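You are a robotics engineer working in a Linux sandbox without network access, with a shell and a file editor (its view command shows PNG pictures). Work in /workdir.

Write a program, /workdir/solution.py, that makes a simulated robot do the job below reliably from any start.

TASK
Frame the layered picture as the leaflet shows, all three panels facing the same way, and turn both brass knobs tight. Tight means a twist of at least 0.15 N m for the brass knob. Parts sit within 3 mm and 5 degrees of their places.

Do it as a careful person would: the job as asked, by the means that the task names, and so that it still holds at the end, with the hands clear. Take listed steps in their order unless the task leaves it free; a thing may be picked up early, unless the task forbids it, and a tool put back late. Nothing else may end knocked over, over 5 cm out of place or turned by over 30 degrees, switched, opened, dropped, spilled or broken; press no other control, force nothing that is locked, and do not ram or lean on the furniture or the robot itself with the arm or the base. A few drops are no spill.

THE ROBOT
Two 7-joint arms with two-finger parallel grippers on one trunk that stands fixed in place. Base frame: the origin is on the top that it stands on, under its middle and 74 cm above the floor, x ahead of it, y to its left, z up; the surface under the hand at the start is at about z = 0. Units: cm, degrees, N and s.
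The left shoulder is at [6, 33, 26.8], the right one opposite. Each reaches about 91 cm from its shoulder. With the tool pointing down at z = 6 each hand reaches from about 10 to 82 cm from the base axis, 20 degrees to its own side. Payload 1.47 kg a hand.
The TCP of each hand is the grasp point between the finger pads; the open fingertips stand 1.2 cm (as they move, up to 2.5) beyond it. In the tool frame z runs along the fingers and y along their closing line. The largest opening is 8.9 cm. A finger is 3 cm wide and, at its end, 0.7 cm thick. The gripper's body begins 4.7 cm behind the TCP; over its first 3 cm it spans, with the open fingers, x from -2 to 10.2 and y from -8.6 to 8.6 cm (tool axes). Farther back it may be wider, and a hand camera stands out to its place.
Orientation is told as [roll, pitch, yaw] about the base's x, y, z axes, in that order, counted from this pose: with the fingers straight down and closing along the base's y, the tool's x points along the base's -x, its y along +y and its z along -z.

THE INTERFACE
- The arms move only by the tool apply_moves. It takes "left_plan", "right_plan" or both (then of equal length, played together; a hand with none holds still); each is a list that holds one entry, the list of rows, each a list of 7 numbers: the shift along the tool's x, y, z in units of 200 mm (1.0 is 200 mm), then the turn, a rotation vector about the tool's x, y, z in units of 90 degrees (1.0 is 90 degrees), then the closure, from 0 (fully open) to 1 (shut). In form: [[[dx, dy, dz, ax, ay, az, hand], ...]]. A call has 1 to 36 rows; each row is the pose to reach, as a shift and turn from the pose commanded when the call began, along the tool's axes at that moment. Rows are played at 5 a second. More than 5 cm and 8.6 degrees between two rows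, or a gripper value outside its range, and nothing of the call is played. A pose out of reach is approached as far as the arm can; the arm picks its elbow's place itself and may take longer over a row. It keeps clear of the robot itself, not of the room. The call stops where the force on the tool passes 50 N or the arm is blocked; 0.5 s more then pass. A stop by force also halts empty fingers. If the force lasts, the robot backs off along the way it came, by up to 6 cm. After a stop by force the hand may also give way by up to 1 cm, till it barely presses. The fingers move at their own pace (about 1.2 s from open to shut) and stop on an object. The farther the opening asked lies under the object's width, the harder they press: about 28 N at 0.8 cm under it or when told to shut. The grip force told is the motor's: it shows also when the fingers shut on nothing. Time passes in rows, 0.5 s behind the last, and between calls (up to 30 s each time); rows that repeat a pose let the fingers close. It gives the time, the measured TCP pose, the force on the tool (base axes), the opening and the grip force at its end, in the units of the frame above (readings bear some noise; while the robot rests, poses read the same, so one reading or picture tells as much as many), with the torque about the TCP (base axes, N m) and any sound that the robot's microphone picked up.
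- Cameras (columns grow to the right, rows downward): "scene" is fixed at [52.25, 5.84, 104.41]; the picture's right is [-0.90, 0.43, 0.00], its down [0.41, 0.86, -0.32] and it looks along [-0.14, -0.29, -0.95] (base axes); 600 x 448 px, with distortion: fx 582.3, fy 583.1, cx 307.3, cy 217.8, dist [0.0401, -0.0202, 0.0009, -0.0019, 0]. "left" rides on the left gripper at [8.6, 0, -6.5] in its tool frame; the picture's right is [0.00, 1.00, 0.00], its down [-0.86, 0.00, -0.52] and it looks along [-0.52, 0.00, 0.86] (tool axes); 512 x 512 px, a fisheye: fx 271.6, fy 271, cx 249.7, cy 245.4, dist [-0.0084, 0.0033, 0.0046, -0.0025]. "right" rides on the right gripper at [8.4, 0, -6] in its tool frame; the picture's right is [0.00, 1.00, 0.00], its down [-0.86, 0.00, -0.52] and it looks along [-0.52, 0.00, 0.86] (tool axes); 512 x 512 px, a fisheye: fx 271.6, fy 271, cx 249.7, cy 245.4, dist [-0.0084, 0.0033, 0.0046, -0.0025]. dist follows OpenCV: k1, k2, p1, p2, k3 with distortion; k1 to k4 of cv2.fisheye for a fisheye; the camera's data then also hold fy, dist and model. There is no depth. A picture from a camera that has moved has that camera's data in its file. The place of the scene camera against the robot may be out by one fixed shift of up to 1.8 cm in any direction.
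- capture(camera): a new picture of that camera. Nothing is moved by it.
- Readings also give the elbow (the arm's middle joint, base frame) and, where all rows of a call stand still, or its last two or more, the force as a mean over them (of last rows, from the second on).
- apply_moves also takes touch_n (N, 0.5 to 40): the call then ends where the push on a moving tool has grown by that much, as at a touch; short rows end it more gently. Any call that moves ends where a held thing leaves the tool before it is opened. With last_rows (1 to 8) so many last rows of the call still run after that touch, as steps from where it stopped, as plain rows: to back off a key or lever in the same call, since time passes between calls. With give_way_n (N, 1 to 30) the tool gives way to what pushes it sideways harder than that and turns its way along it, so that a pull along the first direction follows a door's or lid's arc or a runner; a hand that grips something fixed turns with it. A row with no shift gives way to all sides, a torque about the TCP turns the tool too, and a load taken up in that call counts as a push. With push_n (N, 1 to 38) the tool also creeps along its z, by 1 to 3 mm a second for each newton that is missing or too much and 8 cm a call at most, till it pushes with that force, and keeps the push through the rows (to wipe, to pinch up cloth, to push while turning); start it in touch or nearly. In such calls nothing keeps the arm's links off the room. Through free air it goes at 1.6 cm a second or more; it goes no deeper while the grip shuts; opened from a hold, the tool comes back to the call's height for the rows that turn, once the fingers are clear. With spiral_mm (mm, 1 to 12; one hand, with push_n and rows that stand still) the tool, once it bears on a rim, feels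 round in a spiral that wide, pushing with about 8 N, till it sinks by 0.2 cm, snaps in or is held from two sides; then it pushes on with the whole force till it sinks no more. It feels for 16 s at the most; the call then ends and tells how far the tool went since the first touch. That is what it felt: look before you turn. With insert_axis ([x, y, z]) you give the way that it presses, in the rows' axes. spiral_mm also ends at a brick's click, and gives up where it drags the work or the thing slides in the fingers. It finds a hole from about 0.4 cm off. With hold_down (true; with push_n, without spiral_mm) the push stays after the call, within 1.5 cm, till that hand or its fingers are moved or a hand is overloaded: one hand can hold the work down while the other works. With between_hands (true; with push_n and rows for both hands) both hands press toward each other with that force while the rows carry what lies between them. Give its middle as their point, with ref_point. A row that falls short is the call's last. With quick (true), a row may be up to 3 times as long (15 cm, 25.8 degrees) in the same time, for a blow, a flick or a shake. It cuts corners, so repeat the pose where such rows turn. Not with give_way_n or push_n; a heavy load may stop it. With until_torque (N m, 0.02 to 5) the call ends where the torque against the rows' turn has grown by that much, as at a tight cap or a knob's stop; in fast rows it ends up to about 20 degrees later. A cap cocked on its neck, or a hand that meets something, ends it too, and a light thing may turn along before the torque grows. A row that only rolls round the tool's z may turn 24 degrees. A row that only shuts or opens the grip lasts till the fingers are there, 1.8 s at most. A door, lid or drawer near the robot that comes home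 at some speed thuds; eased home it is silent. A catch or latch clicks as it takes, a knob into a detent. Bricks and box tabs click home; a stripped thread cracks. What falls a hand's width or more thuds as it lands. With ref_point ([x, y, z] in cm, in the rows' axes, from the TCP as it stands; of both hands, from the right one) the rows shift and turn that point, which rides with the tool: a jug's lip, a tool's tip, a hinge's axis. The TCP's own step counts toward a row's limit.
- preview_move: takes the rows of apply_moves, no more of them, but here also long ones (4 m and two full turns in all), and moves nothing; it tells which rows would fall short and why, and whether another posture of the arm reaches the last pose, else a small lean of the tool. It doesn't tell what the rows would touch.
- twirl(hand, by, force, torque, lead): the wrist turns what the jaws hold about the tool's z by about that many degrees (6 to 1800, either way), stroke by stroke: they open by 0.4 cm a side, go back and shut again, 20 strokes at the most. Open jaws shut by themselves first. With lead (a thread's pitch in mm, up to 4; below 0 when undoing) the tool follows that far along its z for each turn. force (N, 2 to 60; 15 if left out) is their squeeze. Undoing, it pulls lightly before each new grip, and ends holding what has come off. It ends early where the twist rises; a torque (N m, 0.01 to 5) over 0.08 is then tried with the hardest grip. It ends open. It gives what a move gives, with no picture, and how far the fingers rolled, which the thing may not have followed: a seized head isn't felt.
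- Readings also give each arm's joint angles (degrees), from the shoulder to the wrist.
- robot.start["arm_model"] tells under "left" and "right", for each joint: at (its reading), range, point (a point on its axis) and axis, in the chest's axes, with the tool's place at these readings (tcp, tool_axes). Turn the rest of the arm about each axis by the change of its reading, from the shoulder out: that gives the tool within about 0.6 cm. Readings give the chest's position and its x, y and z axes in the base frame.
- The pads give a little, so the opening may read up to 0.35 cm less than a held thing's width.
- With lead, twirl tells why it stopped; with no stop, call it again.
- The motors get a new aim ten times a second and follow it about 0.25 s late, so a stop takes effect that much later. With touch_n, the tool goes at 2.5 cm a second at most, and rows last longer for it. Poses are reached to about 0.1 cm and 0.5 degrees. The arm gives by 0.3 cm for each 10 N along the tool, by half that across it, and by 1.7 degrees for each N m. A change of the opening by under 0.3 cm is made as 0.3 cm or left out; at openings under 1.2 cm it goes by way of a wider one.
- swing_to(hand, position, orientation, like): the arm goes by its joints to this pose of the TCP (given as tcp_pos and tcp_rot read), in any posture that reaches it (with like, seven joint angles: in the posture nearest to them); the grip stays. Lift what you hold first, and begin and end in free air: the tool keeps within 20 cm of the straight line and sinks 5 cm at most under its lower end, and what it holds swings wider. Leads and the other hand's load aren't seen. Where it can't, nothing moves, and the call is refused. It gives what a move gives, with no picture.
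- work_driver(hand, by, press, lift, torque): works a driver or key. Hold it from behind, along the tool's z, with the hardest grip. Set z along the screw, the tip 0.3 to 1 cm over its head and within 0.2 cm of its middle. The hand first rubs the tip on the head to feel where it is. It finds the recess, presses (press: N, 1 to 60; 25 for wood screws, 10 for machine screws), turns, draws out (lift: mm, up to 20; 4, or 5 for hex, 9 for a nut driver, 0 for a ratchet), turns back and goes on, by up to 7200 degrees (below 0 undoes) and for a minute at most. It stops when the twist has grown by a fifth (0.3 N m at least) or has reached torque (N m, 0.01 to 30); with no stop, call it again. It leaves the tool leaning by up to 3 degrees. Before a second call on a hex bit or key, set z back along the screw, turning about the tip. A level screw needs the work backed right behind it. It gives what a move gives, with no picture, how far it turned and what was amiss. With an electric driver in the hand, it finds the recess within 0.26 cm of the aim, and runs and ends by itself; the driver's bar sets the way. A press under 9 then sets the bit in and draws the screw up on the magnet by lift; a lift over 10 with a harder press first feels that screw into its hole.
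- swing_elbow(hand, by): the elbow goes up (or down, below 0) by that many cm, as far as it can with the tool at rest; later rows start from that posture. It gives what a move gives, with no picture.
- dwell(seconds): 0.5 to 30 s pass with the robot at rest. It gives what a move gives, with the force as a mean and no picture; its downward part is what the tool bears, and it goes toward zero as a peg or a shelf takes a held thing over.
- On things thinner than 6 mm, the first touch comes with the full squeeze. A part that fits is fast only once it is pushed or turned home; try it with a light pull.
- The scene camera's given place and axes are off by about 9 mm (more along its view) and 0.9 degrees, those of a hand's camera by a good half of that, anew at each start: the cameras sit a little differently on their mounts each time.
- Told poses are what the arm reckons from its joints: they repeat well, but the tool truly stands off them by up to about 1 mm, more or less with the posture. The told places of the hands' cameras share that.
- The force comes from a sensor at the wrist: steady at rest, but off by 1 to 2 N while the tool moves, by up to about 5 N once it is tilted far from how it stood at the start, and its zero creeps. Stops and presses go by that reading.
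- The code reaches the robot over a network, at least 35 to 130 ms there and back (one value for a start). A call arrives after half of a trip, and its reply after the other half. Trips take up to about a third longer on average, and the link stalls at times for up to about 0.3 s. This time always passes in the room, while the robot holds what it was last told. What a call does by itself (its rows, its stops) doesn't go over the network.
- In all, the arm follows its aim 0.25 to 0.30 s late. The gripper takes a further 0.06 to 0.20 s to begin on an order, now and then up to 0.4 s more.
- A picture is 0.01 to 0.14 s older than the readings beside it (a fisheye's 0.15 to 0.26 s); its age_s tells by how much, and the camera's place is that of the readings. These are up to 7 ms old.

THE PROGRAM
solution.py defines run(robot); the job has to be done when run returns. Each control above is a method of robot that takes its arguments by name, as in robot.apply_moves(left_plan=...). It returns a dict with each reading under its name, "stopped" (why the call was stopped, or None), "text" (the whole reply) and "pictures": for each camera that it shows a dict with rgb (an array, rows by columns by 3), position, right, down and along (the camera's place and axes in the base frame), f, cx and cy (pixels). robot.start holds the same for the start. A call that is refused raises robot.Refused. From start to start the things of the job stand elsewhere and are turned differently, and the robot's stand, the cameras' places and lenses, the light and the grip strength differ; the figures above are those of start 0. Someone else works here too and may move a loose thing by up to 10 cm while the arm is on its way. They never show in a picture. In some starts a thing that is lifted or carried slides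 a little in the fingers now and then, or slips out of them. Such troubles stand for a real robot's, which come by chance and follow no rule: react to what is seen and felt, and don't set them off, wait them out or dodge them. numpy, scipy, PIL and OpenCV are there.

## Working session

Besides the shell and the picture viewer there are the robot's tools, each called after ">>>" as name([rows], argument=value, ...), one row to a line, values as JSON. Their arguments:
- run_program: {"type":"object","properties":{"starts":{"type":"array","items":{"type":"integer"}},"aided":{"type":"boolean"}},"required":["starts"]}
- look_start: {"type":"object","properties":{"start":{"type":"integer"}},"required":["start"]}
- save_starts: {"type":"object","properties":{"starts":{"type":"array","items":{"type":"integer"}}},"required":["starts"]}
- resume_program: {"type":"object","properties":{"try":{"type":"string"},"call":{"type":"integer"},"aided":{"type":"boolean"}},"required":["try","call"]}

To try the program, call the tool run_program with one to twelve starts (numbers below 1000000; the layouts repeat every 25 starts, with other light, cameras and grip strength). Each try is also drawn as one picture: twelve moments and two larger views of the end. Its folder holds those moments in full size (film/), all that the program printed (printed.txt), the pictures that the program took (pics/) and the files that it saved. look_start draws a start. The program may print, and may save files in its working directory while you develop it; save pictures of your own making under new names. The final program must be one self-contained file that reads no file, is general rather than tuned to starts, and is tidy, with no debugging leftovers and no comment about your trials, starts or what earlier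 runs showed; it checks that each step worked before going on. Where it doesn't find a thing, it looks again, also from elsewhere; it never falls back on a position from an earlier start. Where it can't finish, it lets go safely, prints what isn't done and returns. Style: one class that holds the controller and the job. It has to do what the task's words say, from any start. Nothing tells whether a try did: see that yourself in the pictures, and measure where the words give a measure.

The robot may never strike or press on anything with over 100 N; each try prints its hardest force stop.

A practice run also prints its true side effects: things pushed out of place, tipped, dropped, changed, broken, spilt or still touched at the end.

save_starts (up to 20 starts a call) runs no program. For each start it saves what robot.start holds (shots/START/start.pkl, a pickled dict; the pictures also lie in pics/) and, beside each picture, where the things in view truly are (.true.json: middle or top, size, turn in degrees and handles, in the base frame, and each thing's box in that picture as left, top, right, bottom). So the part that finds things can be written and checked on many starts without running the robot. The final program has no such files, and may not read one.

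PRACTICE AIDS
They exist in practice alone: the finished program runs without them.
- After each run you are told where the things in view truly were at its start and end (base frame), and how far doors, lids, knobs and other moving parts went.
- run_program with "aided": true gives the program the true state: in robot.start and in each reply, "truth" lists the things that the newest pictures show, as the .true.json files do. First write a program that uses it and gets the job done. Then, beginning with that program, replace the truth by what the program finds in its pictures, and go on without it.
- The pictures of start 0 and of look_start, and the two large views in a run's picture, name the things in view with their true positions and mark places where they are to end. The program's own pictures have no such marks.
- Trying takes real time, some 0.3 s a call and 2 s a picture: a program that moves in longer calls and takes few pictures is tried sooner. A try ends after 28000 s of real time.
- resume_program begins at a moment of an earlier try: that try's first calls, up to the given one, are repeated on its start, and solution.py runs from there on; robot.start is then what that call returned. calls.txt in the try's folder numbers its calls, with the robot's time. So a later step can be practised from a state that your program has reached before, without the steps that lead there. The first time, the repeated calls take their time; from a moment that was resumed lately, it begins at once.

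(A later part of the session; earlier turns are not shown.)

```bash
cd /workdir && cat src/3_vision.py
```

```text
    # ------------------------------------------------------------ seeing

    def snap(self, hand):
        """A picture from the hand's camera, taken once the arm has come to rest."""
        self.note(self.robot.dwell(seconds=0.5))
        return self.make_view(hand, self.robot.capture(camera=hand)['pictures'][hand])

    def make_view(self, hand, picture):
        if hand not in self.mount:
            axes = Rotation.from_matrix(np.column_stack([picture[name] for name in ('right', 'down', 'along')]))
            self.mount[hand] = inverse(self.tool(hand)) @ make_pose(picture['position'], axes.as_matrix())
        gripper = place_boxes(self.tool(hand), grown(gripper_boxes(self.width(hand))[:10], 0.12))
        robot = np.vstack([gripper, grown(TRUNK, 0.5), column_boxes(hand), self.arm_solid(OTHER[hand]),
                           arm_boxes(hand, self.joints(hand))])
        rows, columns = np.indices(picture['rgb'].shape[:2])
        inside = np.hypot(columns - picture['cx'], rows - picture['cy']) < 1.05 * picture['f']
        inside = cv2.erode(inside.astype(np.uint8), np.ones((9, 9)), borderValue=0)
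        return Record(hand=hand, lens=picture, tool=self.tool(hand), robot=robot, inside=inside,
                      light=None, materials=None)

    def camera(self, view):
        return view.tool @ self.mount[view.hand]

    def nearest_views(self, views, point, count):
        """Those of the views that show the point best, the very best last."""
        def cost(view):
            camera = self.camera(view)
            screens = np.vstack([view.robot] + [solid_of(t) for t in self.all_of('leaflet')])
            unseen = (not sample(view.inside, project(view.lens, camera, point[None]))[0]
                      or hidden(point[None], camera[:3, 3], screens)[0])
            return np.linalg.norm(camera[:3, 3] - point) + 1000 * unseen + 25 * (view.hand not in self.calibrated)
        return sorted(views, key=cost, reverse=True)[-count:]

    def look_round(self, points, distance, ignore=(), hands=HANDS, spin=0.0):
        """Gives one view of the points after the other, from different sides. With spin, the hand
        is also turned differently for each."""
        middle, options = points.mean(0), []
        for hand in sorted(hands, key=lambda hand: hand in self.parked):
            tools = np.array([
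                flat_pose(*middle, yaw) @ TOOL_DOWN @ turn('y', lean)
                @ shift(*(-distance * scale * unit(np.array([x, y, 1])) - self.mount[hand][:3, 3]))
                for yaw in range(0, 360, 30) for lean in (-20, 0, 20) for x in (0.1, -0.5) for y in (-0.5, 0, 0.5)
                for scale in (1, 1.35)])
            costs, postures = self.postures(hand, [tools], self.hand_solid(hand), self.obstacles(hand), 3)
            eyes, screens = (tools @ self.mount[hand])[:, :3, 3], self.obstacles(hand, ignore)
            for k in np.nonzero(costs < np.inf)[0]:
                unseen = hidden(points, eyes[k], np.vstack([screens, column_boxes(hand)]))
                costs[k] += 4 * unseen.mean() + 2 * (np.linalg.norm(eyes[k] - middle) / distance - 1)
            options.append((np.sort(costs)[30], hand, tools, eyes, costs, postures))
            if options[-1][0] < 1.5:
                break
        _, hand, tools, eyes, costs, postures = min(options, key=lambda option: option[0])
        if len(hands) > 1:
            self.calibrate(hand)
        while costs.min() < np.inf:
            k = np.argmin(costs + np.linalg.norm(postures - self.joints(hand), axis=1) / 200)
            self.travel(hand, postures[k])
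            yield self.snap(hand)
            costs += 2 * ramp(angle_between(eyes - middle, eyes[k] - middle), 60, 5)
            costs += spin * ramp(angle_between(tools[:, :3, 0], tools[k, :3, 0]), 150, 0)
        raise RuntimeError('there is no place to look from')

    def find_edges(self, thing, view, camera, reach, screens):
        """Looks for the thing's edges within `reach` pixels of where its pose puts them."""
        shape = SHAPES[thing.kind]
        eye = place(inverse(thing.pose), camera[:3, 3])
        slots = self.free_slots(thing)[::2] if thing.kind == 'rack' and self.all_of(*PANELS) else []
        rows = np.vstack([shape.edges, *round_edges(thing.kind, eye),
                          *(hole_edges(place(slot, SLOT_RIM), Z, PALE, 1, 0.7) for slot in slots)])
        sight = unit(eye - rows[:, :3])
        first, second = np.sum(rows[:, 6:9] * sight, 1) > 0, np.sum(rows[:, 9:12] * sight, 1) > 0
        crease = first & second
        contrast = np.where(crease, rows[:, 13], rows[:, 12]).astype(int)
        inward = -rows[:, 9:12] - rows[:, 6:9] * ~crease[:, None]
        across = unit(np.cross(sight, rows[:, 3:6]))
        across *= np.where(np.sum(across * inward, 1) < 0, -1, 1)[:, None]
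        points = place(thing.pose, rows[:, :3])
        across, along = across @ thing.pose[:3, :3].T, rows[:, 3:6] @ thing.pose[:3, :3].T
        pixel, ahead, inner = project(view.lens, camera, np.stack(
            [points, points + 0.01 * along, points + 0.01 * across]))
        seen = (first | second) & (contrast != NONE) & (sample(view.inside, pixel) > 0)
        if thing.kind != 'knob':
            screens = np.vstack([screens, grown(solid_of(thing), -0.03)])
        if seen.any():
            seen[seen] = ~hidden(points[seen], camera[:3, 3], np.vstack([screens, view.robot]))
        if not seen.any():
            return None
        pixel, contrast, tangent = pixel[seen], contrast[seen], (ahead - pixel)[seen] * 100
        weight = np.minimum(np.linalg.norm(tangent, axis=1), 16) * rows[seen, 14] / 10
        tangent = unit(tangent)
        normal = tangent[:, ::-1] * (1, -1)
        scale = np.sum((inner[seen] - pixel) * normal, 1) * 100
        normal *= np.sign(scale)[:, None]

        if view.light is None:
            view.light = cv2.GaussianBlur((view.lens['rgb'] / np.float32(255)) ** np.float32(2.2), (0, 0), 0.7)
        steps = np.arange(-np.ceil(reach) - 2, np.ceil(reach) + 2.1, 0.5)
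        line = pixel[:, None] + steps[:, None] * normal[:, None]
        profile = sum(sample(view.light, line + k * tangent[:, None], cv2.INTER_CUBIC) for k in (-1.5, 0, 1.5)) / 3
        slope = np.linalg.norm(profile[:, 4:-2] - profile[:, 2:-4], axis=2)
        tone = np.log(np.maximum(profile, 0) + 0.004) / 2.2
        jump, steps = tone[:, 7:-1] - tone[:, 1:-7], steps[4:-4]
        jump = np.where((contrast == ANY)[:, None], 0.7 * np.linalg.norm(jump, axis=2),
                        np.maximum(np.sum(jump * CONTRAST[contrast][:, None], 2), 0))
        before, here, after = slope[:, :-2], slope[:, 1:-1], slope[:, 2:]
        strength = jump ** 2 / (jump ** 2 + 0.12 ** 2) * ((here >= before) & (here > after))
        best = np.arange(len(pixel)), (strength * np.exp(-(steps / reach) ** 2)).argmax(1)
        bend = np.minimum(before[best] - 2 * here[best] + after[best], -1e-9)
        offset = steps[best[1]] + np.clip(0.25 * (before[best] - after[best]) / bend, -0.25, 0.25)
        return Record(points=points[seen], gain=across[seen] * np.abs(scale)[:, None], offset=offset,
                      strength=strength[best], weight=weight, faint=(crease[seen] & (contrast == ANY)))

    def fit(self, thing, views, reaches=(8, 5, 3, 2, 1.5), slack=LOOSE, calibrate=()):
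        """Moves the thing with all that sits in it, and the mounts of the cameras to calibrate, till
        its edges lie on those in the views. Each view but the last may be a little off as a whole,
        as the arm's readings are.

        Gives the weight of the edges in sight (seen), the share of them that was met (match), and
        the weight of those met less a part of those missed (evidence).
        """
        members = self.family(thing)
        screens = [grown(np.vstack([boxes()] + [solid_of(t) for t in self.others([member])]), -0.08)
                   for member in members]
        pivot = (thing.pose if thing.kind in PANELS and slack is not LOOSE else
                 self.tool(thing.hand) @ shift(z=PAD_MIDDLE) if thing.hand else shift(*middle_of(thing)))
        tools = [view.tool for view in views]
        errors = [(0.4, 0.4) if view.hand not in {*self.calibrated, *calibrate} else
                  (0.001, 0.001) if view is views[-1] and not calibrate else (0.045, 0.07) for view in views]
        spread = np.r_[slack, (1, 1, 1, 0.7, 0.7, 0.7) * len(calibrate), np.repeat(errors, 3)]
        moved = np.zeros(len(spread))
        for reach in reaches:
            normal, right, tally = np.diag(spread ** -2.0), -moved / spread ** 2, np.zeros(3)
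            for (member, screen), (k, view) in itertools.product(zip(members, screens), enumerate(views)):
                camera = tools[k] @ self.mount[view.hand]
                edges = self.find_edges(member, view, camera, reach, screen)
                if edges is None:
                    continue
                blocks = {0: (pivot, 1), 1 + len(calibrate) + k: (tools[k], -1)}
                if view.hand in calibrate:
                    blocks[1 + calibrate.index(view.hand)] = (camera, -1)
                columns = np.concatenate([6 * block + np.arange(6) for block in blocks])
                slopes = np.hstack([sign * part @ frame[:3, :3] for frame, sign in blocks.values() for part in (
                    edges.gain, np.radians(np.cross(edges.points - frame[:3, 3], edges.gain)))])
                weight = edges.weight * edges.strength / (max(0.4, reach / 2.5) ** 2 + edges.offset ** 2)
                normal[np.ix_(columns, columns)] += slopes.T @ (slopes * weight[:, None])
                right[columns] += slopes.T @ (weight * edges.offset)
                met, plain = edges.strength * np.exp(-(edges.offset / 1.2) ** 2), edges.weight * ~edges.faint
                tally += plain.sum(), plain @ met, edges.weight @ (met - np.where(edges.faint, 0.15, 0.35))
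            change = np.linalg.solve(normal, right)
            moved += change
            steps = iter(change.reshape(-1, 6))
            self.relocate(thing, pivot @ twist(next(steps)) @ inverse(pivot) @ thing.pose)
            for hand in calibrate:
                self.mount[hand] = self.mount[hand] @ twist(next(steps))
            tools = [tool @ twist(next(steps)) for tool in tools]
        return Record(seen=tally[0], match=tally[1] / (tally[0] + 1), evidence=tally[2], pose=thing.pose)

    def best_fit(self, thing, poses, views, *settings):
        """Fits the thing from each of the poses and keeps the fit with most evidence. Its lead tells
        how far it is ahead of the next."""
        fits = []
        for pose in poses:
            self.relocate(thing, pose)
            fits.append(self.fit(thing, views, *settings))
        fits.sort(key=lambda fit: -fit.evidence)
        fits[0].lead = fits[0].evidence - fits[min(1, len(fits) - 1)].evidence
        self.relocate(thing, fits[0].pose)
        return fits[0]

    def refresh(self, thing, view):
        """Corrects the pose of a thing, which may have been moved or have slid, by one new view.
        False if the view shows that it isn't there."""
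        before, pads = thing.pose, view.tool @ shift(z=PAD_MIDDLE)
        if not thing.hand:
            slack, starts, reaches = FLAT, [before], (16, 11, 7, 5, 3, 2, 1.5)
        elif thing.kind in (*PANELS, 'knob'):
            slack, starts, reaches = LEVEL, [before @ shift(x) for x in np.arange(-1.5, 1.6, 0.25)], (8, 5, 3, 2, 1.5)
        else:
            slack, reaches = GRIPPED, (10, 6, 4, 3, 2, 1.5)
            starts = [pads @ shift(x, 0, z) @ turn('y', angle) @ inverse(pads) @ before
                      for x in (0, -0.7, 0.7) for z in (0, 0.7) for angle in range(-15, 16, 5)]
        near = self.best_fit(thing, [before], [view], reaches[-4 if thing.hand else -3:], np.minimum(slack, KNOWN))
        far = self.best_fit(thing, starts, [view], reaches, slack)
        if near.seen < (25 if thing.kind in ('plinth', 'rack') else 6):
            self.relocate(thing, before)
            return True
        fit = far if far.match > max(near.match + 0.06, 0.45) and far.evidence > near.evidence + 1 else near
        self.relocate(thing, fit.pose)
        if thing.hand:
            thing.hold = inverse(view.tool) @ thing.pose
        return fit.match > (0.28 if thing.kind == 'knob' else 0.33 if thing.hand else 0.4)

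    def cover(self, view, solid):
        """The pixels of the view that the boxes cover."""
        mask = np.zeros_like(view.inside)
        for box in corners(solid):
            outline = project(view.lens, self.camera(view), ((box[:, None] + box) / 2).reshape(-1, 3))
            if sample(view.inside, outline).any():
                cv2.fillConvexPoly(mask, cv2.convexHull(outline.astype(np.int32)), 1)
        return mask

    def plan_map(self, views, names, height, screens=()):
        """For each cell of the grid at this height, the share of the views that show these materials."""
        points = np.dstack([GRID, np.full(GRID.shape[:2], height, np.float32)])
        shown, total = np.zeros((2,) + GRID.shape[:2], np.float32)
        for view in views:
            camera, usable = self.camera(view), view.inside & ~self.cover(view, np.vstack([view.robot, *screens]))
            pixels = project(view.lens, camera, points)
            weight = sample(usable, pixels) * (2500 / np.sum((points - np.float32(camera[:3, 3])) ** 2, -1)) ** 1.5
            shown += weight * sample(self.material(view, names), pixels) / 255
            total += weight
        return shown / (total + 0.05)

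    def material(self, view, names):
        if view.materials is None:
            view.materials = materials(view.lens['rgb'])
        return np.max([view.materials[name] for name in names], axis=0)

    def footprint(self, solid, margin):
        """The grid's cells that lie under the boxes."""
        mask = np.zeros(GRID.shape[:2], np.uint8)
        for box in corners(grown(solid, margin)):
            cells = np.round((box[:, :2] - GRID[0, 0]) / CELL).astype(np.int32)
            cv2.fillConvexPoly(mask, cv2.convexHull(cells), 1)
        return mask > 0

    def open_map(self, views, names, height, without=()):
        """A plan map of the table that leaves out the leaflet, the frame and the known things of some kinds."""
        screens = [solid_of(t)[:2] for t in self.all_of('leaflet')] + [solid_of(t) for t in self.things if t.done]
        plan = self.plan_map(views, names, height, [grown(solid, 0.7) for solid in screens])
        for thing in self.all_of(*without):
            plan[self.footprint(solid_of(thing), 0.4)] *= 0.3
        return plan * self.table

    # ------------------------------------------------------------ finding the things

    def find(self, kind, views):
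        """Looks in the views for one more thing of this kind, and adds it to the known ones."""
        propose, reaches, slack, least = {
            'leaflet': (self.leaflet_poses, (20, 14, 10, 6, 4, 3, 2), FLAT, 0.25),
            'plinth': (self.plinth_poses, (12, 8, 5, 3, 2, 1.5), FLAT, 0.4),
            'rack': (self.rack_poses, (12, 8, 5, 3, 2, 1.5), FLAT, 0.25),
            'board': (self.board_poses, (12, 8, 5, 3, 2, 1.5), FLAT, 0.2),
            'rail': (self.rail_poses, (8, 5, 3, 2, 1.5), LOOSE, 0.45),
            'post': (self.post_poses, (10, 7, 5, 3, 2, 1.5), LOOSE, 0.4),
            'knob': (self.knob_poses, (8, 5, 3, 2, 1.5), LOOSE, 0.35),
        }.get(kind, (self.panel_poses, (5, 3, 2, 1.5), SLOTTED, 0.35))
        fits, goals = [], self.goals(kind) if kind in self.steps_left()[:1] else []
        for poses in [*propose(views, kind), *([spot_pose(goal, goal.poses[0])] for goal in goals)]:
            thing = new_thing(kind, poses[0])
            fit = self.best_fit(thing, poses, self.nearest_views(views, middle_of(thing), 6), reaches, slack)
            if all(np.linalg.norm(middle_of(thing) - middle_of(twin)) > 1.8 for twin in self.all_of(kind)):
                fits.append(fit)
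        fits = [fit for fit in fits if fit.match > least]
        if not fits:
            return None
        best = max(fits, key=lambda fit: fit.evidence / (fit.seen + 20))
        racks = [rack for rack in self.all_of('rack') for slot in SLOTS
                 if kind in PANELS and np.all(np.less(apart(rack.pose @ slot, best.pose), (1, 10)))]
        self.things.append(new_thing(kind, best.pose, *racks))
        return self.things[-1]

    def leaflet_poses(self, views, _):
        layers = []
        for height in (5, 13, 22):
            filled = ramp(self.plan_map(views, ['table', 'floor', 'wood'], height), 0.3, 0.1)
            filled *= ramp(self.plan_map(views, ['pale'], height), 0.15, 0.4)
            y = -9.9 + height * np.tan(np.radians(30))
            layers.append((filled, [(0.33, 0, y + 1, 40, 2), (-0.2, 0, y - 4, 40, 3),
                                    (-0.06, 25, y, 4, 2), (-0.06, -25, y, 4, 2)]))
        return [[flat_pose(x, y, 0, yaw)] for x, y, yaw in best_matches(layers, range(0, 360, 6), 0, 3, 2, 6)]

    def plinth_poses(self, views, _):
        layers = [(self.open_map(views, ['pale'], PLINTH_TOP), framed(25, 8.5))]
        return [[flat_pose(x, y, 0, yaw)] for x, y, yaw in best_matches(layers, range(0, 180, 6), 0.2, 2, 2)]

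    def rack_poses(self, views, _):
        layers = [(self.open_map(views, ['wood', *PANELS], 1.5), framed(21.5, 16, 2, 1.0)),
                  (self.open_map(views, ['black'], 2), [(-1, 0, 0, 24, 19)])]
        return [[flat_pose(x, y, 0, yaw + k) for k in (0, 90)]
                for x, y, yaw in best_matches(layers, range(0, 180, 6), 0.2, 4, 2, 6)]

    def board_poses(self, views, _):
        plan = self.open_map(views, ['wood', 'brass'], 0.8, ['rack']) + 0.5 * self.open_map(views, ['black'], 2)
        return [[flat_pose(x, y, 0, yaw + k) for k in (0, 90, 180, 270)]
                for x, y, yaw in best_matches([(plan, framed(25, 22, 2, 1.0))], range(0, 180, 6), 0.2, 2, 2)]

    def rail_poses(self, views, _):
        layers = [(self.open_map(views, ['black'], 2, ['rack']), framed(22.6, 4.6))]
        return [[flat_pose(x, y, z, yaw) for z in (1.2, 2.4)]
                for x, y, yaw in best_matches(layers, range(0, 180, 4), 0.35, 3)]

    def post_poses(self, views, _):
        known = ['rail', 'post']
        upright = np.min([self.open_map(views, ['black'], z, known) for z in (5, 9, 13)], axis=0)
        for x, y, _ in best_matches([(upright, [(1, 0, 0, 2, 2), (-0.5, 0, 0, 10, 10)])], [0], 0.25, 4):
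            yield [flat_pose(x, y, 2.1, yaw) @ shift(-0.2) for yaw in range(0, 180, 30)]
        lying = self.open_map(views, ['black'], 2.5, known)
        for x, y, yaw in best_matches([(lying, framed(12.5, 4.6))], range(0, 180, 6), 0.3, 3):
            yield [flat_pose(x, y, z, yaw + k) @ turn('y', -90) @ shift(-0.2, 0, -POST_HEIGHT / 2)
                   for k in (0, 180) for z in (1.5, 3.3)]

    def knob_poses(self, views, _):
        layers = [(self.open_map(views, ['brass'], 1.8, ['knob']), [(1, 0, 0, 2, 2), (-0.5, 0, 0, 6, 6)])]
        return [[pose_along((x, y, 1.7), axis, X) for axis in (Z, X, -X, Y, -Y)]
                for x, y, _ in best_matches(layers, [0], 0.2, 4)]

    def clues(self, view, name):
        """How much each pixel speaks for or against a thing of this material that isn't known yet."""
        alike = self.all_of('leaflet', *{'wood': ('rack', 'board', *PANELS), 'black': ('post', 'rail')}.get(name, ()))
        tall = self.others(self.all_of('rack', 'board', 'plinth'))
        unexplained, open_to_sight = (
            view.inside & ~self.cover(view, np.vstack([view.robot] + [grown(solid_of(t), 0.2) for t in things]))
            for things in (alike, tall))
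        share = self.material(view, [name]) / np.float32(255)
        return cv2.GaussianBlur(share * unexplained - (1 - share) * open_to_sight, (0, 0), 2)

    def tumbled_poses(self, views, thing):
        """Poses for a part that may have fallen anyhow. Swarms of poses that rest on the table or on
        something low start round its last one, and close in on those that the clues speak for."""
        solid, chance = SHAPES[thing.kind].solid, np.random.default_rng(len(views))
        middle, size = middle_of(new_thing(thing.kind, np.eye(4))), np.ptp(corners(solid), axis=(0, 1))
        centre, axes, half = unpack(chance.choice(solid, 120, p=unit(solid[:, 12:].prod(1) ** 0.5) ** 2))
        points = np.float32(centre - middle + (axes @ (half * chance.uniform(-1, 1, half.shape))[..., None])[..., 0])
        ground = np.zeros(GRID.shape[:2], np.float32)
        for box in np.vstack([solid_of(other) for other in self.things]):
            top = np.float32(corners(box)[:, 2].max())
            ground = np.maximum(ground, self.footprint(box[None], -0.3) * top * (top < 4))
        names = (thing.kind, 'wood') if thing.kind in PANELS else ('black', 'black')
        clues = [np.dstack([self.clues(view, name) for name in names]) for view in views]
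        poses = np.tile(thing.pose @ shift(*middle), (32, 1, 1, 1))
        for spread in np.geomspace(np.linspace(3, 16, 32), 0.15, 24):
            steps = chance.normal(0, spread[:, None, None], (32, 200, 5)) * np.linspace(0, 1, 200)[:, None] ** 0.5
            poses = np.repeat(poses, 200, 1).reshape(-1, 4, 4).astype(np.float32)
            turns, places = poses[:, :3, :3], poses[:, :3, 3]
            turns[:] = Rotation.from_rotvec(steps.reshape(-1, 5)[:, 2:] / 8).as_matrix() @ turns
            places[:, :2] += steps.reshape(-1, 5)[:, :2]
            cloud = points @ np.swapaxes(turns, 1, 2)
            below = sample(ground, (cloud[..., :2] + places[:, None, :2] - GRID[0, 0]) / CELL)
            places[:, 2] = np.max(below - 1.06 * cloud[..., 2], 1)
            scores = 0
            for view, clue in zip(views, clues):
                sight = ((self.camera(view)[:3, 3] - places)[:, None] @ turns)[:, 0]
                front, back = sample(clue, project(view.lens, self.camera(view), cloud + places[:, None])).mean(1).T
                area = np.abs(sight) @ (size.prod() / size) / np.linalg.norm(sight, axis=1) ** 3
                scores += area * np.where(sight[:, 1] < 0, front, back)
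            best = scores.reshape(32, -1).argmax(1) + 200 * np.arange(32)
            poses, scores = poses[best, None], scores[best]
        self.dbg = scores, poses
        return [pose_along(pose[:3, 3], pose[:3, 2].astype(float), pose[:3, 0]) @ FLIPS @ shift(*-middle)
                for pose in poses[np.argsort(-scores)[:8], 0]]

    def panel_poses(self, views, _):
        return [[rack.pose @ slot] for rack in self.all_of('rack') for slot in self.free_slots(rack)]

    def free_slots(self, rack):
        """The poses that a panel can have in the rack's empty slots."""
        taken = [(inverse(rack.pose) @ panel.pose)[:3, 3] for panel in self.all_of(*PANELS)]
        return [slot for slot in SLOTS if all(np.linalg.norm(slot[:3, 3] - point) > 2 for point in taken)]

    def find_table(self, views):
        """Finds the table's strip and its bare parts. The wall rises along the edge behind the leaflet."""
        self.bare = self.open_map(views, ['table'], 0) > 0.5
        backs = (self.all_of('leaflet')[0].pose @ turn('z', np.arange(-45, 45)))[:, :3, 1]
        depths = np.arange(-150, 150)
        profiles = np.array([np.histogram(GRID[self.bare] @ back[:2], depths)[0] for back in backs], np.float32)
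        profiles = cv2.blur(profiles, (5, 1))
        best = np.sum((profiles[:, 6:] - profiles[:, :-6]) ** 2, 1).argmax()
        front, rear = depths[np.nonzero(profiles[best] > 0.25 * profiles[best].max())[0][[0, -1]]]
        depth = GRID @ backs[best, :2]
        self.wall = place_boxes(pose_along((0, 0, 0), Z, backs[best]), boxes(rear, rear + 50, -200, 200, 0, 200))
        reach = np.min([np.linalg.norm(GRID - SHOULDER[hand][:2], axis=-1) for hand in HANDS], 0)
        self.table = (depth > front - 4) & (depth < rear) & (reach < 92) & (reach > 6)
        self.bare &= self.table
```

```bash
cd /workdir && cat src/4_job.py
```

```text
    # ------------------------------------------------------------ the survey

    def survey(self):
        """Looks the table over from high up and finds the things on it."""
        for hand in ('left', 'right'):
            self.move(hand, shift(z=42 - self.tool(hand)[2, 3]) @ self.tool(hand))
        views = []
        for spin in (0, 30, -30):
            views += self.overview(self.swing, spin)
            if self.map_table(views):
                return
        raise RuntimeError('the leaflet, the plinth and the rack were not all found')

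    def overview(self, go, spin):
        """Gives views of the whole table, with the hands turned by `spin`; `go` takes an arm to a posture."""
        for hand, *stop in SURVEY:
            tools = self.ready_pose(hand, *stop)[None] @ turn('z', spin)
            (cost,), (posture,) = self.postures(hand, [tools], self.hand_solid(hand), self.obstacles(hand), 1)
            if cost < np.inf:
                go(hand, posture)
                yield self.snap(hand)

    def map_table(self, views):
        """Finds the table and the things in the views. False if the leaflet, the plinth or the rack is missing."""
        self.things = []
        if not self.find('leaflet', views):
            return False
        self.find_table(views)
        if not self.find('plinth', views):
            return False
        self.fit(self.plinth, views, (10, 6, 4, 3, 2, 1.5), FLAT, HANDS)
        self.calibrated = {'right'}
        # The rack is told from the board by the panels that stand in it.
        while not self.all_of(*PANELS) and self.find('rack', views):
            for kind in reversed(PANELS):
                self.find(kind, views)
        self.things = self.others([rack for rack in self.all_of('rack') if len(self.family(rack)) == 1])
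        for kind in ('board', 'rail', 'post', 'post', 'knob', 'knob'):
            self.find(kind, views)
        for panel in self.all_of(*PANELS):
            self.face(panel, views)
        self.calibrated = set()
        return bool(self.all_of('rack'))

    def find_again(self, thing, views):
        """Looks in the views for a thing that has left its place. True if it was found."""
        known, self.things = self.things, self.others(self.family(thing))
        found = self.find(thing.kind, views)
        self.things = known
        if found:
            turns = (0, 180) if thing.kind in ('plinth', 'rack') else (0,)
            self.relocate(thing, min(found.pose @ turn('z', turns), key=lambda pose: apart(pose, thing.pose)[1]))
            thing.base = found.base
        return found is not None

    def search(self, thing):
        """Looks for a thing that isn't where it was thought to be: round that place, then all over
        the table, then round each of the other things."""
        def round_about(other, count):
            return itertools.islice(self.look_round(middle_of(other) * (1, 1, 0) + circle(0, 2, 10), 32), count)

        nearby, views = round_about(thing, 4), []
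        for more in (itertools.islice(nearby, 2), nearby, self.overview(self.travel, 20),
                     *(round_about(other, 3) for other in self.all_of('board', 'plinth', 'rack'))):
            views += more
            if self.find_again(thing, views):
                return
        raise RuntimeError(f'the {thing.kind} was not found')

    def locate(self, thing):
        """Makes sure where the thing is."""
        for _ in range(3):
            if self.examine(thing):
                return
            self.search(thing.base if thing.base and not self.examine(thing.base) else thing)
        raise RuntimeError(f'the {thing.kind} could not be made out')

    def next_of(self, kind):
        """A thing of this kind that isn't in the frame yet; one that lies comes before one that stands."""
        if all(thing.done for thing in self.all_of(kind)):
            landmark = self.next_of('rack') if kind in PANELS else (self.all_of('board') or [self.plinth])[0]
            missing = new_thing(kind, landmark.pose)
            self.search(missing)
            self.things.append(missing)
        return min((thing for thing in self.all_of(kind) if not thing.done), key=lambda thing: thing.pose[2, 2])

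    def calibrate(self, hand):
        """Finds how the hand's camera sits on its mount, from views of the plinth."""
        if hand in self.calibrated:
            return
        self.calibrated.add(hand)
        for _ in range(3):
            mount = self.mount[hand]
            looks = self.look_round(corners(solid_of(self.plinth))[0, 1::2], 22, [self.plinth], [hand], 2.0)
            if self.fit(self.plinth, list(itertools.islice(looks, 4)), (10, 6, 4, 3, 2, 1.5), FLAT, (hand,)).match > 0.5:
                return
            self.mount[hand] = mount
            self.search(self.plinth)
        self.calibrated.remove(hand)
        raise RuntimeError(f'the {hand} camera could not be calibrated')

    # ------------------------------------------------------------ places

    def goals(self, kind):
        """The places in the frame that are open to a part of this kind."""
        plinth, top = self.plinth, PLINTH_TOP + POST_HEIGHT
        if kind == 'rail':
            poses = [flat_pose(0, 0, top + RAIL_HEIGHT / 2, yaw) for yaw in (0, 180)]
            return [new_spot(plinth, poses, STUD_TOP - POST_HEIGHT, final=True)]
        if kind in PANELS:
            groove = shift(0, (PANELS.index(kind) - 1) * GROOVE_PITCH, PLINTH_TOP)
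            spots = [new_spot(plinth, [turn('z', yaw) @ groove], POST_HEIGHT, (0, 1, 2, 4), final=True)
                     for yaw in (0, 180)]
            return [spot for spot in spots if all(apart(spot_pose(spot, spot.poses[0]), panel.pose)[1] < 90
                                                  for panel in self.all_of(*PANELS) if panel.done)]
        if kind == 'post':
            spots = [new_spot(plinth, [turn('z', yaw) @ shift(-SOCKET, 0, PLINTH_TOP)], TENON, final=True)
                     for yaw in (0, 180)]
        else:
            spots = [new_spot(plinth, shift(x, 0, top + RAIL_HEIGHT - KNOB_BASE) @ SPINS, 1.0, final=True)
                     for x in (SOCKET, -SOCKET)]
        return [spot for spot in spots if all(apart(spot_pose(spot, spot.poses[0]), twin.pose)[0] > 5
                                              for twin in self.all_of(kind) if twin.done)]

    def rests(self, thing):
        """The places where a part may be put down to be grasped anew."""
        if thing.kind in PANELS:
            return [new_spot(rack, [slot], RACK_TOP - RACK_FLOOR)
                    for rack in self.all_of('rack') for slot in self.free_slots(rack)]
        places = [flat_pose(x, y, 0, yaw) for x, y in self.bare_places(thing) for yaw in range(0, 360, 45)]
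        if thing.kind == 'rail':
            return [new_spot(None, [pose @ shift(z=RAIL_HEIGHT / 2)]) for pose in places]
        if thing.kind == 'knob':
            return [knob_spot(pose, tilt) for pose in places[::8] for tilt in (0, 90)]
        return [new_spot(goal.base, [goal.poses[0] @ turn('z', 180)], TENON) for goal in self.goals('post')] + [
            new_spot(None, [pose @ shift(z=1) @ turn('y', side) @ shift(-0.2, 0, -POST_HEIGHT / 2)])
            for pose in places for side in (90, -90)]

    def bare_places(self, thing):
        """Places on the bare table, near the plinth, with room for the thing and the hand."""
        bare = self.bare & ~self.footprint(np.vstack([TRUNK] + [solid_of(t) for t in self.others([thing])]), 0)
        room = cv2.distanceTransform(bare.astype(np.uint8), cv2.DIST_L2, 5) * CELL
        needed = np.linalg.norm(corners(solid_of(thing)) - middle_of(thing), axis=-1).max()
        reach = np.min([np.abs(np.linalg.norm(GRID - SHOULDER[hand][:2], axis=-1) - 45) for hand in HANDS], 0)
        near = np.min([np.linalg.norm(GRID - point[:2], axis=-1) for point in (0 * X, *SHOULDER.values())], 0)
        cost = (np.maximum(reach - 15, 0) + np.maximum(24 - near, 0)
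                + np.linalg.norm(GRID - self.plinth.pose[:2, 3], axis=-1) / 10)
        score = np.where(room > needed, np.minimum(room, needed + 8) - cost, -np.inf)
        places = []
        while len(places) < 2 and score.max() > -np.inf:
            places.append(GRID[np.unravel_index(score.argmax(), score.shape)].astype(float))
            score[np.linalg.norm(GRID - places[-1], axis=-1) < 15] = -np.inf
        return places

    def source(self, thing):
        """The place where the thing is now."""
        if in_rack(thing):
            slot = inverse(thing.base.pose) @ slot_of(thing)
            leans = np.array([0, -3, 3, -6, 6, -8, 8])
            return new_spot(thing.base, slot @ turn('x', leans), RACK_TOP - RACK_FLOOR, costs=np.abs(leans) / 7)
        depth = TENON if thing.kind == 'post' and thing.pose[2, 2] > 0.9 else 0
        for goal in self.goals(thing.kind):
            offset = (thing.pose - spot_pose(goal, goal.poses[0]))[:3, 3]
            if np.linalg.norm(offset[:2]) < (3.5 if thing.kind in PANELS else 1) and offset[2] > -0.5:
                depth = max(depth, goal.depth - offset[2], 0.5)
        if thing.kind == 'knob':
            thing.pose = pose_along(thing.pose[:3, 3], thing.pose[:3, 2], Z)
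        return new_spot(thing, SPINS if thing.kind == 'knob' else [np.eye(4)], depth)
```

```bash
cd /workdir && cat src/5_skills.py
```

```text
    # ------------------------------------------------------------ handling a part

    def examine(self, thing):
        """Looks at a thing from close by and fits its pose. False if it isn't there."""
        points, before = corners(solid_of(thing)).reshape(-1, 3), [other.pose for other in self.things]
        points = points[points[:, 2] >= np.median(points[:, 2])]
        looks = self.look_round(points, 15 if thing.kind == 'knob' else 19, [thing])
        views = [next(looks)]
        while True:
            views.append(next(looks))
            if thing.base:
                self.fit(thing.base, views, slack=FLAT)
            if in_rack(thing):
                fit = [self.fit_in_rack(panel, views) for panel in self.family(thing.base)[1:] + [thing]][-1]
            elif thing.base:
                fit = self.best_fit(thing, self.lookalikes(thing), views, (5, 3, 2, 1.5))
            else:
                slack = FLAT if thing.kind in ('plinth', 'rack') else LOOSE
                fit = self.best_fit(thing, self.lookalikes(thing), views, (10, 7, 5, 3, 2, 1.5), slack)
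            sure = (self.face(thing, views) > 1 if thing.kind in PANELS else
                    thing.pose[2, 2] > 0.985 if thing.kind == 'knob' else thing.kind != 'post' or fit.lead > 4)
            if fit.match < 0.3 or sure and fit.match > 0.5 or len(views) == 4:
                break
        if fit.match < 0.38:
            for other, pose in zip(self.things, before):
                other.pose = pose
            return False
        if thing.kind == 'knob' and sure:
            self.best_fit(thing, [shift(*thing.pose[:3, 3])], views, (3, 2, 1.5), (1, 1, 1, 0.01, 0.01, 0.01))
        return True

    def fit_in_rack(self, panel, views):
        """Fits a panel that stands in a slot, where it can only lean a little."""
        self.face(panel, views)
        return self.best_fit(panel, slot_of(panel) @ turn('x', np.arange(-8, 9, 2)), views, (4, 3, 2, 1.5), SLOTTED)

    @staticmethod
    def lookalikes(thing):
        """The poses that a distant view may have taken for each other."""
        if thing.kind == 'post':
            return [thing.pose, thing.pose @ flat_pose(0.4, 0, 0, 180)]
        if thing.kind == 'knob':
            axes = [Z, -Z] + [pose[:3, 0] for pose in SPINS[::2]]
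            return [thing.pose] + [pose_along(thing.pose[:3, 3], axis, X) for axis in axes]
        return [thing.pose]

    def face(self, panel, views):
        """Turns the panel's pose round if its paint is seen on the other side. Gives how sure that is."""
        xs = np.linspace(-8, 8, 17)
        points, vote = place(panel.pose, np.column_stack([xs, 0 * xs, panel_top(panel.kind, xs) - 1.6])), 0.0
        for view in views:
            camera = self.camera(view)
            pixels, sight = project(view.lens, camera, points), camera[:3, 3] - points
            screens = np.vstack([view.robot] + [solid_of(thing) for thing in self.others([panel])])
            seen = (sample(view.inside, pixels) > 0) & ~hidden(points, camera[:3, 3], grown(screens, 0.2))
            facing = -unit(sight) @ panel.pose[:3, 1]
            weight = seen * np.sign(facing) * ramp(np.abs(facing), 0.15, 0.5) * 20 / np.linalg.norm(sight, axis=1)
            vote += weight @ (sample(self.material(view, [panel.kind]), pixels) / 255 - 0.3)
        if vote < -0.5:
            panel.pose = panel.pose @ turn('z', 180)
        return abs(vote)

    def reach_for(self, thing, way):
        """Brings the open fingers round the thing. Gives the pose that it will have once they shut."""
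        hand, grasp = way.hand, way.grasp
        self.calibrate(hand)
        self.grip(hand, grasp.opening)
        self.travel(hand, way.joints)
        if not self.refresh(thing.base or thing, self.snap(hand)):
            raise RuntimeError(f'the {thing.kind} is no longer where it was')
        pose = spot_pose(way.spot, way.pose)
        entry = pose @ grasp.pose
        if in_rack(thing):
            # The hand leans to pass a taller neighbour, and rights itself before it grips.
            entry = shift(*(0.7 * (thing.pose @ grasp.pose - entry) @ (0, 0, PAD_MIDDLE, 1))[:3]) @ entry
            pose = slot_of(thing) @ turn('x', np.clip(step_between(slot_of(thing), pose)[3], -2, 2))
        near, far = way_out(entry, way.spot.depth)
        self.move(hand, far)
        self.glide(hand, near, entry, pose @ grasp.pose, pace=0.5, touch_n=5)
        if apart(self.tool(hand), pose @ grasp.pose)[0] > 0.3:
            thing.failed.append(grasp)
            self.glide(hand, far)
            raise RuntimeError(f'the fingers met something on their way to the {thing.kind}')
        return pose

    def pick(self, thing, way):
        hand, grasp = way.hand, way.grasp
        pose = self.reach_for(thing, way)
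        near, far = way_out(self.commanded(hand), way.spot.depth)
        self.grip(hand, 0)
        if abs(self.width(hand) - grasp.width + 0.03) > 0.35:
            thing.failed.append(grasp)
            self.grip(hand, min(max(self.width(hand) + 1, grasp.opening), FULL_OPENING))
            self.glide(hand, near, far)
            raise RuntimeError(f'the {thing.kind} was not grasped')
        thing.hand, thing.grasp, thing.misses = hand, grasp, 0
        thing.hold = inverse(self.tool(hand)) @ pose
        if not self.glide(hand, near, pace=0.4, touch_n=15):
            thing.failed.append(grasp)
            self.glide(hand, pose @ grasp.pose, pace=0.2, touch_n=18)
            self.let_go(thing)
            self.glide(hand, near, far)
            raise RuntimeError(f'the {thing.kind} does not come free')
        thing.base = None
        self.move(hand, far, pace=0.5, touch_n=10)

    def ways_for_held(self, thing, spots):
        """The ways to the spots for a thing as it now sits in the fingers."""
        grasp = Record(**{**vars(thing.grasp), 'pose': inverse(thing.hold)})
        return [way for spot in spots for way in self.ways(thing, spot, thing.hand, [grasp], -0.05)]

    def check_hold(self, thing, way, view):
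        """Corrects a held thing's pose in the fingers by the view, and makes sure that it hasn't slid."""
        seen = self.refresh(thing, view)
        distance, angle = apart(way.grasp.pose, inverse(thing.hold))
        strict = thing.kind in (*PANELS, 'knob') and way.spot.final and not thing.misses
        if not seen or distance > (0.22 if strict else 0.7) or angle > 4:
            raise RuntimeError(f'the {thing.kind} has slid in the fingers')

    def line_up(self, thing, way):
        """Brings the held thing over its place, by what the camera shows of both. Gives the tool's
        pose for that place."""
        self.travel(way.hand, way.joints)
        for close in (False, True):
            view = self.snap(way.hand)
            # A panel's corner is hard to tell from a stud next to it; it is seen better while it is levelled.
            if thing.kind not in PANELS or not (close or thing.misses % 2):
                self.check_hold(thing, way, view)
            if way.spot.base and not self.refresh(way.spot.base, view):
                self.locate(way.spot.base)
                raise RuntimeError(f'the {way.spot.base.kind} has been moved')
            tool = spot_pose(way.spot, way.pose) @ inverse(thing.hold)
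            self.move(way.hand, way_out(tool, way.spot.depth - way.drop)[0], pace=1.5)
        return tool

    def level_out(self, panel):
        """Presses a held panel's lower edge on a level surface, which turns it straight in the fingers
        and shows how deep it sits in them."""
        hand, plinth = panel.hand, self.plinth
        ledges = [flat_pose(0, y, PLINTH_TOP, yaw) for y in (-3.4, 3.4) for yaw in (0, 180)]
        bare = [flat_pose(x, y, 0, yaw) for x, y in self.bare_places(panel) for yaw in range(0, 360, 45)]
        way = cheapest(self.ways_for_held(panel, [new_spot(plinth, ledges, POST_HEIGHT)])
                       or self.ways_for_held(panel, [new_spot(None, [pose], 4) for pose in bare]),
                       f'there is no room to set the {panel.kind} straight')
        self.travel(hand, way.joints)
        pose = spot_pose(way.spot, way.pose)
        self.glide(hand, shift(z=3) @ pose @ way.grasp.pose, pace=0.5, touch_n=6)
        if not self.glide(hand, shift(z=-2.3) @ pose @ way.grasp.pose, pace=0.15, touch_n=13):
            panel.hold, panel.pose = inverse(self.tool(hand)) @ pose, pose
            self.refresh(panel, self.snap(hand))
        self.move(hand, way_out(self.tool(hand), way.spot.depth)[1], pace=2)

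    def put(self, thing, way):
        hand, spot = way.hand, way.spot
        tool = self.line_up(thing, way)
        if thing.kind in PANELS and spot.final:
            tool = self.thread_in(thing, tool, spot.depth - way.drop)
        elif spot.depth:
            tool = self.feel_in(thing, tool, spot)
        if thing.kind == 'knob' and spot.final:
            thing.hand, thing.base = None, spot.base
            self.glide(hand, shift(z=-0.1) @ self.commanded(hand))
            return self.tighten(thing, way)
        push = 10 if thing.kind == 'post' and spot.depth else 5
        if self.glide(hand, shift(z=0.5) @ tool, pace=0.3, touch_n=push):
            self.glide(hand, shift(z=-0.5) @ tool, pace=0.12, touch_n=push - 1)
        if spot.depth and self.tool(hand)[2, 3] > tool[2, 3] + 0.4:
            self.move(hand, *way_out(tool, spot.depth - way.drop), pace=1)
            raise RuntimeError(f'the {thing.kind} stuck on its way in')
        self.let_go(thing)
        thing.base = spot.base
        if spot.depth:
            thing.pose = shift(z=-way.drop) @ spot_pose(spot, way.pose)
        self.move(hand, *way_out(self.commanded(hand), spot.depth - way.drop))

    def thread_in(self, panel, tool, depth):
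        """Enters a panel into its grooves corner first: the lower corner goes in with room to spare
        and nudges its post outward, which makes room for the other. Gives the tool's pose for the
        panel's place."""
        hand, side = panel.hand, np.sign(place(inverse(panel.hold), HAND_CAMERA)[0])
        near, far = ((0, 0), (0, 0), (0, 1), (0, -1), (1, 1), (-1, -1))[panel.misses % 6]
        pose = tool @ panel.hold @ flat_pose(0, 0.08 * (near + far), 0, 0.5 * side * (near - far))
        corner = shift(z=depth) @ pose @ shift(side * PANEL_HALF)
        path = [corner @ shift(side * x, 0, z) @ turn('y', side * tilt) @ shift(-side * PANEL_HALF) @ inverse(panel.hold)
                for x, z, tilt in ((-0.25, 0.4, 5), (-0.25, -0.8, 5), (0.25, -0.8, 4.5), (0.25, -0.8, 0), (0, -1, 0))]
        self.move(hand, path[0], pace=1)
        if not self.glide(hand, *path[1:], pace=0.12, touch_n=2.5):
            self.move(hand, shift(z=3) @ self.tool(hand), pace=0.5)
            raise RuntimeError(f'the {panel.kind} missed its grooves')
        return pose @ inverse(panel.hold)

    def let_go(self, thing):
        hand, thing.hand = thing.hand, None
        self.grip(hand, thing.grasp.opening)

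    def feel_in(self, thing, tool, spot):
        """Lowers the held thing till it has entered its seat. Where it lands on the rim, it is
        wiggled, and then tried again a little aside. Gives the tool's pose for the place found."""
        height, stride, wiggle, entered = {'post': (-TENON, 0.12, 2.5, 0.4), 'knob': (KNOB_BASE, 0.3, 0, 0.14)
                                           }.get(thing.kind, (0, 0.15, 0.5, 0.45))
        hand, foot = thing.hand, thing.hold @ shift(z=height)
        for hop in sorted(itertools.product(range(-2, 3), repeat=2), key=np.linalg.norm)[:13]:
            rim = shift(*(spot.base.pose[:2, :2] @ hop * stride), spot.depth) @ tool
            self.hover(hand, shift(z=0.3) @ rim, foot[:3, 3])
            self.glide(hand, shift(z=-1.1) @ self.commanded(hand), pace=0.12, touch_n=4 if wiggle else 3)
            if wiggle and self.tool(hand)[2, 3] > rim[2, 3] - entered:
                self.play(hand, [shift(z=-0.03 * k) @ self.commanded(hand) @ foot @ turn('z', wiggle * np.sin(k * np.pi / 3))
                                 @ inverse(foot) for k in range(1, 25)], touch_n=7)
            if self.tool(hand)[2, 3] < rim[2, 3] - entered:
                return shift(*((self.commanded(hand) - tool) @ foot)[:2, 3]) @ tool
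            self.glide(hand, shift(z=0.5) @ self.commanded(hand))
        self.move(hand, shift(z=4) @ rim)
        raise RuntimeError(f'the {thing.kind} does not go into its place')

    def tighten(self, knob, way):
        """Turns the knob, which sits on its stud between the fingers, stroke by stroke: briskly with
        a light grip till it binds, then slowly with a firm one, till the wrist has twice felt it tight."""
        hand, middle, seat = way.hand, self.commanded(way.hand), self.seat(knob)
        stops = 0
        for _ in range(26):
            self.grip(hand, 0 if stops else way.grasp.width - 0.4)
            if self.width(hand) < way.grasp.width - 0.3:
                break
            self.roll(hand, middle @ turn('z', STROKE / 2), 4 if stops else 20, until_torque=TIGHT_NM if stops else 0.08)
            stops = stops + 1 if 'torque' in (self.reading['stopped'] or '') else 0
            self.grip(hand, way.grasp.opening)
            knob.tight = stops == 3
            if knob.tight:
                break
            self.roll(hand, middle @ turn('z', -STROKE / 2), 23)
            middle = shift(z=max(-THREAD * STROKE / 360, (seat @ way.grasp.pose - middle)[2, 3])) @ middle
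            self.glide(hand, middle @ turn('z', -STROKE / 2))
        knob.pose = middle @ inverse(way.grasp.pose)
        self.move(hand, shift(z=6) @ self.commanded(hand))

    # ------------------------------------------------------------ the job

    def seat(self, thing):
        """The nearest of the poses in which a part is to end."""
        poses = [spot_pose(goal, pose) for goal in self.goals(thing.kind)
                 for pose, drop in zip(goal.poses, goal.drops) if not drop]
        seat = min(poses, key=lambda pose: np.dot(apart(pose, thing.pose), (10, 1)))
        return pose_along(seat[:3, 3], Z, thing.pose[:3, 0]) if thing.kind == 'knob' else seat

    def advance(self, thing):
        """Looks how things stand with a part and takes the step that comes next."""
        if thing.hand:
            return self.put(thing, self.second_way(thing))
        self.locate(thing)
        seat = self.seat(thing)
        # A part that is this near its place, and as low, is held there by its socket, grooves or studs.
        offset = np.abs(middle_of(thing) - middle_of(new_thing(thing.kind, seat)))
        if np.all(offset < (0.5, 0.5, 0.28)) and (thing.tight if thing.kind == 'knob' else apart(seat, thing.pose)[1] < 4):
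            thing.pose = seat @ twist(np.clip(step_between(seat, thing.pose), -PLAY, PLAY))
            thing.done, thing.base = True, self.plinth
        elif thing.kind == 'knob' and np.all(offset < (0.6, 0.6, 1.1)):
            ways = [way for hand in HANDS for way in self.ways(thing, self.source(thing), hand, GRASPS['knob'][:1], -0.2)]
            way = cheapest(ways, 'the knob cannot be reached')
            self.reach_for(thing, way)
            self.tighten(thing, way)
        else:
            transfer = self.plan(thing)
            self.pick(thing, transfer.pick)
            self.put(thing, transfer.put)

    def second_way(self, thing):
        """Where to take a part that is still held after a step went wrong: to its goal once more,
        or to a rest, to be grasped anew."""
        thing.misses += 1
        if thing.kind in PANELS:
            self.level_out(thing)
        hopeful = thing.grasp.exact and thing.misses <= {'knob': 0, 'post': 2, 'rail': 2}.get(thing.kind, 5)
        return cheapest(hopeful and self.ways_for_held(thing, self.goals(thing.kind))
                        or self.ways_for_held(thing, self.rests(thing)), f'there is no place for the {thing.kind}')

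    def install(self, kind):
        """Brings one part of this kind to its place; after a step that went wrong it looks again."""
        thing = None
        for _ in range(14):
            try:
                thing = thing or self.next_of(kind)
                self.advance(thing)
                if thing.done:
                    return
            except (RuntimeError, self.robot.Refused) as trouble:
                print(f'Trying again: {trouble}.')
        raise RuntimeError(f'the {kind} could not be brought to its place')

    def stand_back(self):
        """Sets down what is still held and takes the hands away from the work."""
        for hand in HANDS:
            for thing in self.held(hand):
                with contextlib.suppress(RuntimeError, self.robot.Refused):
                    self.travel(hand, cheapest(self.ways_for_held(thing, self.rests(thing)), 'no room').joints)
                with contextlib.suppress(RuntimeError, self.robot.Refused):
                    self.glide(hand, shift(z=-self.tool(hand)[2, 3]) @ self.tool(hand), pace=0.4, touch_n=4)
                thing.hand = None
                self.grip(hand, thing.grasp.opening)
                self.glide(hand, shift(z=10) @ self.tool(hand))
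        for hand in HANDS if self.all_of('plinth') else ():
            with contextlib.suppress(RuntimeError, self.robot.Refused):
                self.park(hand)

    def run(self):
        try:
            self.survey()
            for kind in self.steps_left():
                self.install(kind)
            print('The picture is framed and both knobs are tight.')
        except (RuntimeError, self.robot.Refused) as trouble:
            print(f'Stopping: {trouble}. Not in place yet: {", ".join(self.steps_left())}.')
        self.stand_back()


def run(robot):
    PictureFramer(robot).run()
```

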